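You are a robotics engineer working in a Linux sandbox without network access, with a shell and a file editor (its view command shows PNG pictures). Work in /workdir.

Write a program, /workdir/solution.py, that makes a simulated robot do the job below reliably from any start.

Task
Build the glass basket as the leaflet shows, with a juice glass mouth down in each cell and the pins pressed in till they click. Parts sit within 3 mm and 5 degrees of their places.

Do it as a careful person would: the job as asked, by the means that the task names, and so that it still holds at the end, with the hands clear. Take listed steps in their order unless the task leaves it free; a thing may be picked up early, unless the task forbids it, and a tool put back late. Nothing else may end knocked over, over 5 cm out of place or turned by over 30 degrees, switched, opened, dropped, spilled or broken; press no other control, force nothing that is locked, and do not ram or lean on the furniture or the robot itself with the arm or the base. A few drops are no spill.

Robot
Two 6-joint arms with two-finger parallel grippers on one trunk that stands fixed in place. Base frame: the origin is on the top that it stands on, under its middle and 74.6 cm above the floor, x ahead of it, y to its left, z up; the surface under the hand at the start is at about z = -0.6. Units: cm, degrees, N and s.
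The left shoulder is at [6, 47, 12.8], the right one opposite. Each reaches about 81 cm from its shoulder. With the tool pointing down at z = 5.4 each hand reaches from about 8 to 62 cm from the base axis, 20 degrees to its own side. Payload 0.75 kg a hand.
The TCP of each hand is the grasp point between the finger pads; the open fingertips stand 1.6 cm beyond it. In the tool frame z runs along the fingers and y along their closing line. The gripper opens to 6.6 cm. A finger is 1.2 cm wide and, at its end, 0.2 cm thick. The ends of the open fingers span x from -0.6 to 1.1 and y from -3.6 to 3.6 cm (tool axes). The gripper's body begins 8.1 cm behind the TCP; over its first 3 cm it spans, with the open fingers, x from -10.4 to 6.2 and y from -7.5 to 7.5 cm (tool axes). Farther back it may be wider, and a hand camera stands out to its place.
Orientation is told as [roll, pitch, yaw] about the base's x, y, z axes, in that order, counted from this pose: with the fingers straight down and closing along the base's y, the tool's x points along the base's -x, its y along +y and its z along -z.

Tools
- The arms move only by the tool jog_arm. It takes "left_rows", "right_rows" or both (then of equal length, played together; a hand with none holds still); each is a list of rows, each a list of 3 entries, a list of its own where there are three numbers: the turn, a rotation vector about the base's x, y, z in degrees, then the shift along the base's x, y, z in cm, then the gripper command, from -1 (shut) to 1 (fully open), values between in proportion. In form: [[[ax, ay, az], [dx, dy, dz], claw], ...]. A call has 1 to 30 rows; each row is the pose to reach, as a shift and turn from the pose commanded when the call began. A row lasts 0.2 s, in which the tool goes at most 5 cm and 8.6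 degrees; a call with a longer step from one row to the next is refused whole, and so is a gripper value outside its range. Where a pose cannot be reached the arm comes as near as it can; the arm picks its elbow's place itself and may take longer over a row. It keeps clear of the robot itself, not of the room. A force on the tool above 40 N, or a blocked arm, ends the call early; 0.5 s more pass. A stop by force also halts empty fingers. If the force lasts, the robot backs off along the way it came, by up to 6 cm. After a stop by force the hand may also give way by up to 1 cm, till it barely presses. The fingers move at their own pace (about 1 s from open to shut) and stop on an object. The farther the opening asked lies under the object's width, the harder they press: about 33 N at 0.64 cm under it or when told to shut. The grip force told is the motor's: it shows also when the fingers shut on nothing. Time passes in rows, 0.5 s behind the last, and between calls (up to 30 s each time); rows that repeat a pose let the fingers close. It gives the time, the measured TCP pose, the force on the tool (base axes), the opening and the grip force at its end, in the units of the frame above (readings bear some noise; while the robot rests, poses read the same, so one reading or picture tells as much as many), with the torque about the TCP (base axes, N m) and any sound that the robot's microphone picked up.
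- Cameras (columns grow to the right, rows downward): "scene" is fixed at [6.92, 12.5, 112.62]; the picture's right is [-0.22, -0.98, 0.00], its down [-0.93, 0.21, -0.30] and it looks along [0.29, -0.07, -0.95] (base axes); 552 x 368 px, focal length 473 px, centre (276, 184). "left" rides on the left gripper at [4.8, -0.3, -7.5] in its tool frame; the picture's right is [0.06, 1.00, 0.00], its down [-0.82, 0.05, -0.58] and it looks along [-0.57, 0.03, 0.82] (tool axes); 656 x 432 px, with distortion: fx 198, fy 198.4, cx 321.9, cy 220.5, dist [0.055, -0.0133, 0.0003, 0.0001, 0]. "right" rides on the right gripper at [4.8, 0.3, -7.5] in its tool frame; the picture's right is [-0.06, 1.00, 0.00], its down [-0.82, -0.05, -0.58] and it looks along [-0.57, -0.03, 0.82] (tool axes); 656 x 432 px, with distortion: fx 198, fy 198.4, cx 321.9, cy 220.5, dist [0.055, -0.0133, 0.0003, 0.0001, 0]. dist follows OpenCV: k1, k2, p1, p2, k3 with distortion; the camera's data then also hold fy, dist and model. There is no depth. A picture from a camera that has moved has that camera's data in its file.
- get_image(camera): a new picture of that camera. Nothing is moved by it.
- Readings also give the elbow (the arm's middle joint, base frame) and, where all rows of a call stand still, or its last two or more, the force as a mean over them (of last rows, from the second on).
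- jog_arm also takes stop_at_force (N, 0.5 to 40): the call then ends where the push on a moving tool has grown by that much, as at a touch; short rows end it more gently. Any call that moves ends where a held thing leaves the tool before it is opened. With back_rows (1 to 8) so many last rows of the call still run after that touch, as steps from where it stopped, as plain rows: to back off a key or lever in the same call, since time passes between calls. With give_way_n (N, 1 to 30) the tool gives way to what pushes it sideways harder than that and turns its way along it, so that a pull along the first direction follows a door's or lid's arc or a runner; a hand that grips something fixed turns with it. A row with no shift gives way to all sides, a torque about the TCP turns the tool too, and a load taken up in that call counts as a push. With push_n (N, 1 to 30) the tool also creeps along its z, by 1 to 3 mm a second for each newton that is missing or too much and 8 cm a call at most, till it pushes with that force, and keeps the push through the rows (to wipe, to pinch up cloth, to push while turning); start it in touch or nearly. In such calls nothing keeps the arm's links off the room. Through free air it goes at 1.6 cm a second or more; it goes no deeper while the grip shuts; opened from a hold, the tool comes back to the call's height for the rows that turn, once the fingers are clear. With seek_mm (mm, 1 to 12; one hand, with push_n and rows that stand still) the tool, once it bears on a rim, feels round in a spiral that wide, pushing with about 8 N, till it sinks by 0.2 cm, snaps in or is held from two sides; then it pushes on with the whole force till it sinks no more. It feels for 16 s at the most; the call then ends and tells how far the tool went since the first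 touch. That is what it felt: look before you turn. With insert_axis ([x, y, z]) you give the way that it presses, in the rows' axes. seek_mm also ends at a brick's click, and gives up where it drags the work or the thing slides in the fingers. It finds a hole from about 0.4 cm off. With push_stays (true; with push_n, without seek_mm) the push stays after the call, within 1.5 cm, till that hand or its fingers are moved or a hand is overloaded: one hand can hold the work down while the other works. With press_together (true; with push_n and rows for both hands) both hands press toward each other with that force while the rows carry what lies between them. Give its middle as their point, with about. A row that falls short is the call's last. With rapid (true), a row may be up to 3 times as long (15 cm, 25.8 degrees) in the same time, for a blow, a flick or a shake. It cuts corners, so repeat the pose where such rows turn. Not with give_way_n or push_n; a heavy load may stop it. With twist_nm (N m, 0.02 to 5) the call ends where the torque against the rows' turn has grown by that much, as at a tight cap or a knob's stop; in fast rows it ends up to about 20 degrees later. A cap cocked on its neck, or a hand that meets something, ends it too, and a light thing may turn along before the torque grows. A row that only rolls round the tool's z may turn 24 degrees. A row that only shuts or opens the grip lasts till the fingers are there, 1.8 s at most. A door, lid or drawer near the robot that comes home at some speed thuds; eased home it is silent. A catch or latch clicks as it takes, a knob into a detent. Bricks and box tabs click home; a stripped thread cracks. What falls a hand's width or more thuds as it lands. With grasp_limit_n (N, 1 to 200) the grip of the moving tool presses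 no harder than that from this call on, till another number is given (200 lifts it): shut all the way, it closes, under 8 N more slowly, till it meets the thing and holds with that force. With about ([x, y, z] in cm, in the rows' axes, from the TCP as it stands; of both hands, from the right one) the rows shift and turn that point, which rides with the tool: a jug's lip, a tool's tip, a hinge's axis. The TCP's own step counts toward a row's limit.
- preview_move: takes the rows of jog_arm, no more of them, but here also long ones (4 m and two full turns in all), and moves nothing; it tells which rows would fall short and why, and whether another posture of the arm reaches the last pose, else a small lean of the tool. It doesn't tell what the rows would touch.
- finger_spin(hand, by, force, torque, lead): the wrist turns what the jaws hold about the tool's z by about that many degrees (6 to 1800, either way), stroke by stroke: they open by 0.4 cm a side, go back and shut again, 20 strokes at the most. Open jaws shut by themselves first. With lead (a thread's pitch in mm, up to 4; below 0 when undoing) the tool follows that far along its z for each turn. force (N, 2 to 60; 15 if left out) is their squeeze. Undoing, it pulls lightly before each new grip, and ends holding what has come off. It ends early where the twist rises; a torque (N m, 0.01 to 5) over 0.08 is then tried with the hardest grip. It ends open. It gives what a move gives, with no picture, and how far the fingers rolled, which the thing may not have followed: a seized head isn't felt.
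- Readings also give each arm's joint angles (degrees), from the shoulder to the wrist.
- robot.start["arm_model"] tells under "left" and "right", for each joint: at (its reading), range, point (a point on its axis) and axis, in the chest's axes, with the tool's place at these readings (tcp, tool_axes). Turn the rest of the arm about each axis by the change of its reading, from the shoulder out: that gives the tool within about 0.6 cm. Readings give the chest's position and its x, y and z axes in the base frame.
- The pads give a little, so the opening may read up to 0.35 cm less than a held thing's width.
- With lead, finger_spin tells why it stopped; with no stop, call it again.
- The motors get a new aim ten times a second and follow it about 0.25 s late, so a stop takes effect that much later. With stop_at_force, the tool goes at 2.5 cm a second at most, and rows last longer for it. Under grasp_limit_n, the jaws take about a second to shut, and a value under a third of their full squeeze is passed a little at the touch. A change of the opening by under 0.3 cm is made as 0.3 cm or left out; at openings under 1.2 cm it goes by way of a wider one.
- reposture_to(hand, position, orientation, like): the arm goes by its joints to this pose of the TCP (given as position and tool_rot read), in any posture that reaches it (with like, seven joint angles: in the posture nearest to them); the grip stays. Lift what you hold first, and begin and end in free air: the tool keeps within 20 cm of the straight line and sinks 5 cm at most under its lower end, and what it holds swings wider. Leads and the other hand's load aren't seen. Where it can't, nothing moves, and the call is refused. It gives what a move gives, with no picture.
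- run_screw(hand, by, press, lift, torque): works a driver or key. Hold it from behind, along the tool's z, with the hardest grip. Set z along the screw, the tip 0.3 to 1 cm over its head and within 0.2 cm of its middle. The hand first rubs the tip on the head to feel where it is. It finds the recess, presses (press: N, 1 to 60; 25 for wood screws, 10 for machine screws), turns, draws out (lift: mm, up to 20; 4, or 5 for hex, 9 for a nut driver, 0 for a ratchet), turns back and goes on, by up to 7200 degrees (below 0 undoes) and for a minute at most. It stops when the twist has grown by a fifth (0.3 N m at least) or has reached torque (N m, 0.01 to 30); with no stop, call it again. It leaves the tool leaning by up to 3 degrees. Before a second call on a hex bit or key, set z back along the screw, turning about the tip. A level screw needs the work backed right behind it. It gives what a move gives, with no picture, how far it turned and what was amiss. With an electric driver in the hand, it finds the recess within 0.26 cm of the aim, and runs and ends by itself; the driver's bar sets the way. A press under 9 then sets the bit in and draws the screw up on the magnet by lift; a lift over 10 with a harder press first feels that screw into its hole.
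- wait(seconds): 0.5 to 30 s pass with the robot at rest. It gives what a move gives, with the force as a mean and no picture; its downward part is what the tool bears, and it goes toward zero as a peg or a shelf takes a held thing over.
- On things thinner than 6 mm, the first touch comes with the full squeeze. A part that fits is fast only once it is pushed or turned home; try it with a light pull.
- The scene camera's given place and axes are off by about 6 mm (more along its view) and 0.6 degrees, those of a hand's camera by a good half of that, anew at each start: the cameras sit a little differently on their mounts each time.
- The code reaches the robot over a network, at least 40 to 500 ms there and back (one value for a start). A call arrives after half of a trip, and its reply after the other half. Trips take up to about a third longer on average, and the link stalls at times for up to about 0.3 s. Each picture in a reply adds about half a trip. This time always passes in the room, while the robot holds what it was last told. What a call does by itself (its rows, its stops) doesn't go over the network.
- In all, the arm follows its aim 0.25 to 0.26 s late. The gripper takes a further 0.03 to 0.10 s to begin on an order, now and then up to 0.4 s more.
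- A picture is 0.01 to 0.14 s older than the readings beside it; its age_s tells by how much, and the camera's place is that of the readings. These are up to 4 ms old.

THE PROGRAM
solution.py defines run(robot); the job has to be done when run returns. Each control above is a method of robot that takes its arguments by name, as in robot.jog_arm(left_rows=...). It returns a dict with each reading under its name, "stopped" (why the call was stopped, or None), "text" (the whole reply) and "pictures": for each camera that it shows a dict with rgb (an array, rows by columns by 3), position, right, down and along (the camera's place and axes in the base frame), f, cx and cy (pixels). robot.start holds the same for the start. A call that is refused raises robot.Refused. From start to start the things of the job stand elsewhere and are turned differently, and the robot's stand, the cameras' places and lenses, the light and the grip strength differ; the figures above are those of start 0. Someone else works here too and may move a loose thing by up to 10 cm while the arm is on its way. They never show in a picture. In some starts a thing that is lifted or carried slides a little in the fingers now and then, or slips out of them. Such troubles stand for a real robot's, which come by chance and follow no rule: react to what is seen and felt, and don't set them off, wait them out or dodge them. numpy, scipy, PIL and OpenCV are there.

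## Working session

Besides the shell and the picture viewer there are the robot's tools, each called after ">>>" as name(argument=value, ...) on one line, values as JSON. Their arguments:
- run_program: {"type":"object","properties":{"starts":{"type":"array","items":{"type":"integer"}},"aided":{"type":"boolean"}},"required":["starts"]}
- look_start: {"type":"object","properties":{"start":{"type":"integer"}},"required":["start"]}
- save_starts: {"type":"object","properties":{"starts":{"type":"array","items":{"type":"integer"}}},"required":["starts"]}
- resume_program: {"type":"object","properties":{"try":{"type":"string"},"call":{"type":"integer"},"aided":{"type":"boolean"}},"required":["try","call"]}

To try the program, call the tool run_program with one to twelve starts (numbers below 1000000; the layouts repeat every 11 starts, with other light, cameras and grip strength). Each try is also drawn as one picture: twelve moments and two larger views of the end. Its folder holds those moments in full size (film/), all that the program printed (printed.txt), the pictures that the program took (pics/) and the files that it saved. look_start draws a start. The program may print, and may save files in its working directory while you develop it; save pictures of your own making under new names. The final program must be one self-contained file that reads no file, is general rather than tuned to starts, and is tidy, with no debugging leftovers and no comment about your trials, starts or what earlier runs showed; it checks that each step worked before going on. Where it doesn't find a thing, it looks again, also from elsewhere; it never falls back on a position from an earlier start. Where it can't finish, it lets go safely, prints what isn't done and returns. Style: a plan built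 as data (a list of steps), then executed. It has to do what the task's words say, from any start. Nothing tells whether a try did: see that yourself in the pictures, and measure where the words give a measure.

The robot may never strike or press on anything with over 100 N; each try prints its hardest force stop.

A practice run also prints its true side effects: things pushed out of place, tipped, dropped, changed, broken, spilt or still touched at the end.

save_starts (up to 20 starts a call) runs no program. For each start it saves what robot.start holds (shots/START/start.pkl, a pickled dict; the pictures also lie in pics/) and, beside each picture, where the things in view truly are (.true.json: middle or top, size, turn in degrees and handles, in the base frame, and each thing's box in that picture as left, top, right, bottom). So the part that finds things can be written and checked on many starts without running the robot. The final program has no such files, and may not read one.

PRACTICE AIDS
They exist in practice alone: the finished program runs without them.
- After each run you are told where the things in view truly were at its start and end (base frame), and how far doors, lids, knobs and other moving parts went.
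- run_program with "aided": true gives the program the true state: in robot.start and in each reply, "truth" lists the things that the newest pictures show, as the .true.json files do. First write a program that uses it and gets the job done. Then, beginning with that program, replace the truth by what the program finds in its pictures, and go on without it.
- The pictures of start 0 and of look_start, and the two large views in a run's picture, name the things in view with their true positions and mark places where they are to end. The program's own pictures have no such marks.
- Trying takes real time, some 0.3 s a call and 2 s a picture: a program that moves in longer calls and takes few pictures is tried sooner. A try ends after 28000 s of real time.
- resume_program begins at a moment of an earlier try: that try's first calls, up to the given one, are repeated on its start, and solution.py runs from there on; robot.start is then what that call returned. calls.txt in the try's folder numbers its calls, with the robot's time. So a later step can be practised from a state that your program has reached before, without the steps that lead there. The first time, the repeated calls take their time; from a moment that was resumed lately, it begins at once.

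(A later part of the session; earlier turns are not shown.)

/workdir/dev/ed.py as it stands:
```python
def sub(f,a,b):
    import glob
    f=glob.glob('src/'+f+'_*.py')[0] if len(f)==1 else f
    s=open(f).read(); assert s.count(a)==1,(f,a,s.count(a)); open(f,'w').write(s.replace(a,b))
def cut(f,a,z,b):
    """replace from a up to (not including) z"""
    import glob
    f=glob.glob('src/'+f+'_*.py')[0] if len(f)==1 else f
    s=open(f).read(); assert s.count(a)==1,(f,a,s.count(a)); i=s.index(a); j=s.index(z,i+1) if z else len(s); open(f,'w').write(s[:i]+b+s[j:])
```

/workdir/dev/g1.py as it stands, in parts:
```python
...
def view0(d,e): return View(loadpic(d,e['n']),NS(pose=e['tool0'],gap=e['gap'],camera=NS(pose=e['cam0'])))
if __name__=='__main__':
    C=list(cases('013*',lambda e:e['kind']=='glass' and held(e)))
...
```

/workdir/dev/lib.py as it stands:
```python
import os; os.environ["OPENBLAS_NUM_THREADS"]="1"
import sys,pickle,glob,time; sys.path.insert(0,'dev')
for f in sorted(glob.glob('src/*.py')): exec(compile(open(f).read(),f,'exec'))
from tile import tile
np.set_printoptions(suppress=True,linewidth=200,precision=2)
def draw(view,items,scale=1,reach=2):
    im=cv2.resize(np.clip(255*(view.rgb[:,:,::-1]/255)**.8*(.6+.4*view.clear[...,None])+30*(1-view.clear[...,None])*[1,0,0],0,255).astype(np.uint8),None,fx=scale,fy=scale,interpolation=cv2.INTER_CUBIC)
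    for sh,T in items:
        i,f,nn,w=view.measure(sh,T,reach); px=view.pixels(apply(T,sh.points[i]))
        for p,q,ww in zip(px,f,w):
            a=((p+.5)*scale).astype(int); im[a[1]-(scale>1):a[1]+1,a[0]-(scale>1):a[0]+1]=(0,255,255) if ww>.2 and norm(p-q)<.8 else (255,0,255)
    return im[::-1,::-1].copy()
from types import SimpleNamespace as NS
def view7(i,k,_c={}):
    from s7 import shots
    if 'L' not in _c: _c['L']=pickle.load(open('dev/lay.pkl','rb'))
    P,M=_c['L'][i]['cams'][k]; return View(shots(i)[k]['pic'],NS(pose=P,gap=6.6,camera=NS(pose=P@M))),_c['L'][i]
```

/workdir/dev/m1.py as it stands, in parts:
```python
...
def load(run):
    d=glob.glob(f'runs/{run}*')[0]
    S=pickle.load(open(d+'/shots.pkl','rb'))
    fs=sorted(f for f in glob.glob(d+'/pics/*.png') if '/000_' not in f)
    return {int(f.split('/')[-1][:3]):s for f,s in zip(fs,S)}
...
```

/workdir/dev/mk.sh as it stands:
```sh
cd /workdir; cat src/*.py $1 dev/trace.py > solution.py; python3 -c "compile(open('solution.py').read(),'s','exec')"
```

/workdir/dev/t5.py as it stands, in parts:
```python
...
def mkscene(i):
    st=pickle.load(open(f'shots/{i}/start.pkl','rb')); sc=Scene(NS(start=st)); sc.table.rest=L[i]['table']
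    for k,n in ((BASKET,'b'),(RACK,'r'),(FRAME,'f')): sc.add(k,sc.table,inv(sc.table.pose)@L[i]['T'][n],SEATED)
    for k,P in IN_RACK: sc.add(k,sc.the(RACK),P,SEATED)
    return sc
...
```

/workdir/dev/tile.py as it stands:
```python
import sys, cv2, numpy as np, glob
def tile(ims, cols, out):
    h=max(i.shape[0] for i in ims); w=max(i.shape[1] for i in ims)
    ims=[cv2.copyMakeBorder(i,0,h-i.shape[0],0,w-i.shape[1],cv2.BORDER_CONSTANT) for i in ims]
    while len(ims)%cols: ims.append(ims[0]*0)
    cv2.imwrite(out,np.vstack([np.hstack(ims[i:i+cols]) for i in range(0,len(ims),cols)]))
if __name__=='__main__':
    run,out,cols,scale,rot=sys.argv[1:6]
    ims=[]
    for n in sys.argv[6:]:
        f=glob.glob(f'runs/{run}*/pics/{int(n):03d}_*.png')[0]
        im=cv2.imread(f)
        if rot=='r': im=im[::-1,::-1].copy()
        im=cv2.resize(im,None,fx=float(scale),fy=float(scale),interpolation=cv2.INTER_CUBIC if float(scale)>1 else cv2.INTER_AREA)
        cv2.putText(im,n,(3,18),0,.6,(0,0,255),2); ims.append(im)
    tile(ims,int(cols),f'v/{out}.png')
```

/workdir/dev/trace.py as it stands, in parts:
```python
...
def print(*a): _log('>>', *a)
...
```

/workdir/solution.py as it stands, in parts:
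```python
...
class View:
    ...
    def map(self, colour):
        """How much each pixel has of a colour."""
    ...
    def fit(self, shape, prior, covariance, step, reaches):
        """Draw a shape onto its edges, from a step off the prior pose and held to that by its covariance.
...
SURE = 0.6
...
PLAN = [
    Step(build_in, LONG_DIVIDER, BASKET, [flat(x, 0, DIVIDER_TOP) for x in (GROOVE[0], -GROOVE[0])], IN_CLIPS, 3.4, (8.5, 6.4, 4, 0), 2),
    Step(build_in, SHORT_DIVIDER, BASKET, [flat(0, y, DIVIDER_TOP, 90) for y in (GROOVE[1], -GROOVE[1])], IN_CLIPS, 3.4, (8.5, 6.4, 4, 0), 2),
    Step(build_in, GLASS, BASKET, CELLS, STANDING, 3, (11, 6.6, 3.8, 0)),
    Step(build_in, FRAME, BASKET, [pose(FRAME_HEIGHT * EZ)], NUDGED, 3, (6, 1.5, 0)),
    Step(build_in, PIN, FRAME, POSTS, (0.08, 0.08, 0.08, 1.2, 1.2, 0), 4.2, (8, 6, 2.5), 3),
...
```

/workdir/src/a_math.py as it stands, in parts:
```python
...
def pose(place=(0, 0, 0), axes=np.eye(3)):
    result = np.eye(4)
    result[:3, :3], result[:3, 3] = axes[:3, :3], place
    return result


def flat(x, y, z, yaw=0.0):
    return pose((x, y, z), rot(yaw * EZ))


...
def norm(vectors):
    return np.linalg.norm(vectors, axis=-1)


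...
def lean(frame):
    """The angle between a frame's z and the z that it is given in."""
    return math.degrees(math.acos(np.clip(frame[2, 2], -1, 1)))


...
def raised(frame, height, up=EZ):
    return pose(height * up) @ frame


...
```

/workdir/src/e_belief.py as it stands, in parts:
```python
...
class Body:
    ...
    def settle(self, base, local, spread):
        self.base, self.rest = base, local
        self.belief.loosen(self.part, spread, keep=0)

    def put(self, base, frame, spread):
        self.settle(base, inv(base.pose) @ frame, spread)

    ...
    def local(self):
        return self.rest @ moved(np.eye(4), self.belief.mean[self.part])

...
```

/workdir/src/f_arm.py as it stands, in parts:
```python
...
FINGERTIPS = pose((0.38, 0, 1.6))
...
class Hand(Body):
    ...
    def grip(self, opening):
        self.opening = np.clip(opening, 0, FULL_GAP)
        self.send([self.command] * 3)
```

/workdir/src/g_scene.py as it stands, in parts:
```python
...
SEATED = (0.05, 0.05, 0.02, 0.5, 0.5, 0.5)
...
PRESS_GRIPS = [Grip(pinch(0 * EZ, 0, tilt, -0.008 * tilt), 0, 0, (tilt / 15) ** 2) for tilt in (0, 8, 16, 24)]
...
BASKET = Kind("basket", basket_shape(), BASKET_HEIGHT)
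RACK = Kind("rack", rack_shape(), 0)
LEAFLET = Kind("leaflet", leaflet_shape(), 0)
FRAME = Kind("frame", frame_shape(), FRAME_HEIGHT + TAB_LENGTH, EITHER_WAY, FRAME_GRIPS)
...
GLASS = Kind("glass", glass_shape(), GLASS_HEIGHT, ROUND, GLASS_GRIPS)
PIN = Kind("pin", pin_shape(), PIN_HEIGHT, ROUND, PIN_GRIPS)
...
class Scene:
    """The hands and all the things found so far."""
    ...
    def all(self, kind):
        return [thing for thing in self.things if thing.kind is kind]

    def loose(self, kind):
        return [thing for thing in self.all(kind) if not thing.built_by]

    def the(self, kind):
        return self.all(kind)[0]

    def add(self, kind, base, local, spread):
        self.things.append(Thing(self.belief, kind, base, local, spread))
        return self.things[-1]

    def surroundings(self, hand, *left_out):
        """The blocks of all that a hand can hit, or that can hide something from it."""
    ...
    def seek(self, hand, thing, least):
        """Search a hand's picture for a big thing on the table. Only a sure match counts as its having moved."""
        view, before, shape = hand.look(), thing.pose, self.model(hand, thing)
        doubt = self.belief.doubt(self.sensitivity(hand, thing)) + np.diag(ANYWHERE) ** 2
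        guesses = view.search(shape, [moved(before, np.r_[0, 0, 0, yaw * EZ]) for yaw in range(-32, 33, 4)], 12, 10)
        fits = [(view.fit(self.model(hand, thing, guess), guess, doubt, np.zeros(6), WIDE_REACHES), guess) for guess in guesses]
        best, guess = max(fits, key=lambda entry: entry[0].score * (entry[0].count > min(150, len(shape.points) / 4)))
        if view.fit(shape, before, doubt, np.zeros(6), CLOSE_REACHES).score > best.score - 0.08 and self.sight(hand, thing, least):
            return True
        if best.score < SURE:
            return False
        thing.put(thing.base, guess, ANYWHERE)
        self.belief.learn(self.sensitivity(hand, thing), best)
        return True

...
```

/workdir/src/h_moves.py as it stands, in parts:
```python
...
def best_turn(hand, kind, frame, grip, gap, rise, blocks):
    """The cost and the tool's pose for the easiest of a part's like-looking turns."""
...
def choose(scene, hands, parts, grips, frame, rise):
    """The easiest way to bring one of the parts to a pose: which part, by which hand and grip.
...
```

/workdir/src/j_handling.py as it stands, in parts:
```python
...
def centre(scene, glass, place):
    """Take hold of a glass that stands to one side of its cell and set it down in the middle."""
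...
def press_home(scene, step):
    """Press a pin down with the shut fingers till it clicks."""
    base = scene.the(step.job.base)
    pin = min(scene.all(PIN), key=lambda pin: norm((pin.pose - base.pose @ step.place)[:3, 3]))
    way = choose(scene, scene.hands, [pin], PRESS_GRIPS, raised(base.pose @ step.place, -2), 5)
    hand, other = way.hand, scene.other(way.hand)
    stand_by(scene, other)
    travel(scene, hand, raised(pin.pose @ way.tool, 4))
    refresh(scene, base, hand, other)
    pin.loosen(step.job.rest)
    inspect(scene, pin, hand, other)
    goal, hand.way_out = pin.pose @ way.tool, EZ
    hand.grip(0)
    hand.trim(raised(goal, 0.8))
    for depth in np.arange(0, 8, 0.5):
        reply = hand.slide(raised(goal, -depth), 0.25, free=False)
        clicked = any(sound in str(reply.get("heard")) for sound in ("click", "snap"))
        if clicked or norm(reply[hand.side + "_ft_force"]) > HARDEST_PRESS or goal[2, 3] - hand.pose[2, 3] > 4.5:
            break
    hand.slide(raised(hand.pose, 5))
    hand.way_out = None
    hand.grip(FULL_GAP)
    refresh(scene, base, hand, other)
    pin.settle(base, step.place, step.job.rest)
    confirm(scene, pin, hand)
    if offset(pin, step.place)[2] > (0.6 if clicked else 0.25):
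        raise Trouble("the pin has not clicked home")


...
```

```bash
cd /workdir && cat > /tmp/e.py <<'E'
import sys; sys.path.insert(0,'dev')
from ed import *
sub('g','''        best, guess = max(fits, key=lambda entry: entry[0].score * (entry[0].count > min(150, len(shape.points) / 4)))
''','''        score, best, guess = max(((fit.score * (fit.count > min(150, len(shape.points) / 4)), fit, guess) for fit, guess in fits),
                                 key=lambda entry: entry[0])
''')
sub('g','.score > best.score - 0.08 and','.score > score - 0.08 and')
sub('g','        if best.score < SURE:\n','        if score < SURE:\n')
E
python3 /tmp/e.py; cat > dev/t8.py <<'E'
from lib import *
L=pickle.load(open('dev/lay.pkl','rb'))
def mkscene(i):
    st=pickle.load(open(f'shots/{i}/start.pkl','rb')); sc=Scene(NS(start=st)); sc.table.rest=L[i]['table']
    for k,n in ((BASKET,'b'),(RACK,'r'),(FRAME,'f')): sc.the(k).put(sc.table,L[i]['T'][n],SEATED)
    sc.the(LEAFLET).settle(sc.table,sc.the(RACK).local@flat(1,35.7,0),SEATED)
    return sc
if __name__=='__main__':
  for i in range(11):
    sc=mkscene(i); B=sc.the(BASKET); B.rest=pose((*map(float,sys.argv[1:3]),0))@B.rest; print(i,end=' ')
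    for n in range(40):
        st=next((s for s in PLAN if s.job and s.label not in sc.done),None)
        if not st: break
        sc.done.add(st.label); j=st.job; P=st.place; b=sc.the(j.base)
        if j.kind is GLASS:
            h=sc.left if P[1,3]>1 else sc.right; bl=sc.surroundings(None).blocks
            c,t=min((g.cost+best_turn(h,GLASS,B.pose@P,g.tool,5.5,11,bl)[0],180-lean(g.tool)) for g in GLASS.grips)
            if c>1.5: print(f'| gl {c:.1f} t{t:.0f}',end=' ')
            sc.add(GLASS,B,P,SEATED); continue
        try:
            if st.action is press_home: w=choose(sc,sc.hands,[min(sc.all(PIN),key=lambda p:norm((p.local-P)[:3,3]))],PRESS_GRIPS,raised(b.pose@P,-2),5)
            else: w=choose(sc,sc.hands,sc.all(PIN) if j.kind is PIN else sc.loose(j.kind),j.kind.grips,raised(b.pose@P,j.drop),j.stops[0]-j.drop); sc.done.discard(w.part.built_by)
        except Trouble: print('| XXX',j.kind.name,end=''); continue
        tip=w.grip.tool@FINGERTIPS
        if w.cost>1.5: print(f'| {j.kind.name[:2]}{"*"*bool(w.part.built_by)} {w.cost:.1f}{w.hand.side[0]} t{180-lean(tip):.0f}',end=' ')
        w.part.settle(b,raised(P,j.stops[-1]),SEATED); w.part.built_by=st.label
    print()
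E
python3 dev/t8.py 0 0; sh dev/mk.sh; cp -r src bak/src_014
```

```text
0 | sh 2.2r t38 | pi* 19.1r t0 | pi* 19.0r t0 | pi* 19.4l t8 | pi* 19.0l t0 
1 | sh 3.6l t38 | pi 2.3r t67 | pi* 20.5r t16 | pi* 19.1r t0 | pi* 19.1l t0 | pi* 19.0l t0 
2 | sh 1.6r t46 | pi* 19.1r t0 | pi* 19.1r t0 | pi* 20.3l t16 | pi* 19.1l t0 
3 | sh 2.2r t38 | pi* 19.4r t8 | pi* 19.1r t0 | pi* 19.1l t0 | pi* 19.2l t0 
4 | sh 5.2r t46 | pi 2.5r t67 | pi* 20.6r t16 | pi* 19.1r t0 | pi* 19.1l t0 | pi* 19.1l t0 
5 | sh 2.2r t38 | pi* 19.1r t0 | pi* 19.0r t0 | pi* 19.1l t0 | pi* 19.0l t0 
6 | sh 3.9l t38 | pi* 19.4r t8 | pi* 19.1r t0 | pi* 19.1l t0 | pi* 19.1l t0 
7 | sh 4.3l t46 | sh 1.9r t38 | pi* 19.3r t0 | pi* 19.1r t0 | pi* 19.1l t0 | pi* 19.1l t0 
8 | pi* 19.4r t8 | pi* 19.1r t0 | pi* 19.1l t0 | pi* 19.1l t0 
9 | sh 1.6l t38 | sh 2.0r t38 | pi 1.7r t60 | pi* 19.3r t8 | pi* 19.0r t0 | pi* 19.0l t0 | pi* 19.1l t0 
10 | sh 3.6r t38 | pi* 19.6r t8 | pi* 19.1r t0 | pi* 19.1l t0 | pi* 19.1l t0 
```

```bash
cd /workdir && sed -i 's/PRESS_GRIPS, raised(base.pose @ step.place, -2), 5)/PRESS_GRIPS, base.pose @ step.place, 3)/' src/j_handling.py && sed -i 's/raised(b.pose@P,-2),5/b.pose@P,3/; s/w.cost>1.5/w.cost-4*(st.action is press_home)>1.5/' dev/t8.py && sh dev/mk.sh
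```

```text
(no output)
```

>>> run_program(starts=[11,12,13,14,15,17])

```text
start 11: the program ran to its end; ended at 1445 s after 901 calls; force stops 2, the hardest at 43 N; side effects: none; picture: runs/014_start11/film.png
truly, at the start (base frame, cm): 
truly, at the end (base frame, cm): glass basket middle [32.7, 1.3, 2.9], turned -93.0 degrees; long divider middle [36.4, 1.1, 2.8], turned -94.0 degrees; short divider middle [33.2, 5.1, 2.8], turned 177.0 degrees; long divider middle [29.7, 1.5, 2.8], turned -93.0 degrees; short divider middle [32.9, -2.6, 2.8], turned -4.0 degrees; juice glass middle [33.7, 8.8, 4.6], turned -83.0 degrees; juice glass middle [40.4, 8.6, 4.6], turned -82.0 degrees; juice glass middle [39.8, 0.7, 4.6], turned -100.0 degrees; juice glass middle [39.1, -6.7, 4.6], turned 90.0 degrees; juice glass middle [33.2, 1.4, 4.6], turned 120.0 degrees; juice glass middle [26.5, 1.5, 4.6], turned 120.0 degrees; juice glass middle [26.9, 9.3, 4.6], turned 89.0 degrees; juice glass middle [26.0, -6.0, 4.6], turned 105.0 degrees; juice glass middle [32.6, -6.3, 4.6], turned 135.0 degrees; basket extender middle [33.1, 1.3, 8.1], turned -93.0 degrees; basket tag middle [21.3, 1.9, 3.9], turned -93.0 degrees
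built 25 / 25 troubles 5 814 the pin has not clicked home

start 12: the program ran to its end; ended at 1416 s after 842 calls; force stops 0; side effects: none; picture: runs/014_start12/film.png
truly, at the start (base frame, cm): 
truly, at the end (base frame, cm): glass basket middle [33.7, 5.5, 2.8], turned -80.0 degrees; long divider middle [37.4, 6.2, 2.7], turned -80.0 degrees; short divider middle [33.4, 9.3, 2.7], turned 10.0 degrees; long divider middle [30.7, 5.0, 2.7], turned -80.0 degrees; short divider middle [34.7, 1.8, 2.7], turned 10.0 degrees; juice glass middle [26.4, 12.0, 4.5], turned -78.0 degrees; juice glass middle [39.3, 14.1, 4.5], turned -91.0 degrees; juice glass middle [32.9, 13.0, 4.5], turned -123.0 degrees; juice glass middle [27.7, 4.6, 4.5], turned 112.0 degrees; juice glass middle [42.0, -0.7, 4.5], turned 127.0 degrees; juice glass middle [29.0, -2.9, 4.5], turned 127.0 degrees; juice glass middle [40.8, 6.8, 4.5], turned 125.0 degrees; juice glass middle [34.2, 5.8, 4.5], turned 142.0 degrees; juice glass middle [35.5, -1.8, 4.5], turned 141.0 degrees; basket extender middle [34.1, 5.6, 8.0], turned -80.0 degrees; basket tag middle [22.5, 3.6, 3.8], turned -80.0 degrees
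built 25 / 25 troubles 1 778 the pin has not clicked home

start 13: the program ran to its end; ended at 387 s after 249 calls; force stops 0; side effects: none; picture: runs/014_start13/film.png
truly, at the start (base frame, cm): 
truly, at the end (base frame, cm): 
built 5 / 25 troubles 5 248 the glass is not where it was

start 14: the program ran to its end; ended at 674 s after 409 calls; force stops 0; side effects: none; picture: runs/014_start14/film.png
truly, at the start (base frame, cm): 
truly, at the end (base frame, cm): glass basket middle [27.9, 7.8, 3.0], turned -92.0 degrees; long divider middle [31.6, 7.7, 2.9], turned -92.0 degrees; short divider middle [28.4, 11.7, 2.9], turned -2.0 degrees; long divider middle [24.9, 7.9, 2.9], turned -92.0 degrees; short divider middle [28.0, 3.9, 2.9], turned -2.0 degrees; juice glass middle [28.6, 15.5, 4.7], turned -77.0 degrees; juice glass middle [35.2, 15.1, 4.7], turned -63.0 degrees; juice glass middle [19.5, -29.7, 4.6], turned 90.0 degrees; juice glass middle [22.0, 15.5, 4.7], turned 147.0 degrees; juice glass middle [28.0, -21.2, 4.6], turned 90.0 degrees; juice glass middle [28.0, -29.8, 4.6], turned 90.0 degrees; juice glass middle [36.6, -12.8, 4.6], turned 90.0 degrees; juice glass middle [36.5, -21.3, 4.6], turned 90.0 degrees; basket extender middle [32.5, 40.7, 2.0], turned -87.0 degrees; basket tag middle [49.9, -21.0, 3.0], turned -93.0 degrees; lock pin middle [49.0, -9.8, 3.7], turned 87.0 degrees
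built 8 / 25 troubles 5 405 the fingers missed the glass

start 15: the program ran to its end; ended at 1291 s after 636 calls; force stops 0; side effects: none; picture: runs/014_start15/film.png
truly, at the start (base frame, cm): 
truly, at the end (base frame, cm): glass basket middle [24.0, 7.3, 2.5], turned -85.0 degrees; long divider middle [27.7, 7.6, 2.4], turned -85.0 degrees; short divider middle [24.1, 11.1, 2.4], turned 5.0 degrees; long divider middle [21.0, 7.1, 2.4], turned -85.0 degrees; short divider middle [24.7, 3.5, 2.4], turned 5.0 degrees; juice glass middle [30.4, 15.4, 4.2], turned -48.0 degrees; juice glass middle [23.7, 14.9, 4.2], turned -63.0 degrees; juice glass middle [17.2, 14.3, 4.2], turned -48.0 degrees; juice glass middle [24.3, 7.5, 4.2], turned 87.0 degrees; juice glass middle [25.1, -0.1, 4.2], turned 87.0 degrees; juice glass middle [18.5, -0.7, 4.2], turned 87.0 degrees; juice glass middle [31.1, 7.7, 4.2], turned 56.0 degrees; juice glass middle [17.7, 6.8, 4.2], turned 87.0 degrees; juice glass middle [31.6, 0.2, 4.2], turned 87.0 degrees; basket extender middle [31.4, 29.9, 5.0], turned -104.0 degrees; basket tag middle [43.3, -21.1, 2.5], turned -93.0 degrees
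built 14 / 25 troubles 5 635 the frame is not to be seen

start 17: the program ran to its end; ended at 1234 s after 769 calls; force stops 0; side effects: none; picture: runs/014_start17/film.png
truly, at the start (base frame, cm): 
truly, at the end (base frame, cm): glass basket middle [30.3, 2.7, 3.1], turned -84.0 degrees; long divider middle [34.0, 3.1, 3.0], turned -83.0 degrees; short divider middle [30.3, 6.6, 3.0], turned 6.0 degrees; long divider middle [27.4, 2.3, 3.0], turned -84.0 degrees; short divider middle [31.2, -1.1, 3.0], turned 6.0 degrees; juice glass middle [23.4, 9.5, 4.8], turned -79.0 degrees; juice glass middle [36.6, 10.8, 4.8], turned -70.0 degrees; juice glass middle [30.0, 10.3, 4.8], turned -116.0 degrees; juice glass middle [38.2, -4.1, 4.8], turned 83.0 degrees; juice glass middle [24.1, 1.9, 4.8], turned 114.0 degrees; juice glass middle [31.4, -4.8, 4.8], turned 128.0 degrees; juice glass middle [37.4, 3.4, 4.8], turned 99.0 degrees; juice glass middle [25.1, -5.5, 4.8], turned 114.0 degrees; juice glass middle [30.8, 3.0, 4.8], turned 144.0 degrees; basket extender middle [30.7, 2.7, 8.3], turned -84.0 degrees; basket tag middle [19.0, 1.3, 4.1], turned -84.0 degrees
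built 25 / 25 troubles 1 723 the pin has not clicked home
```

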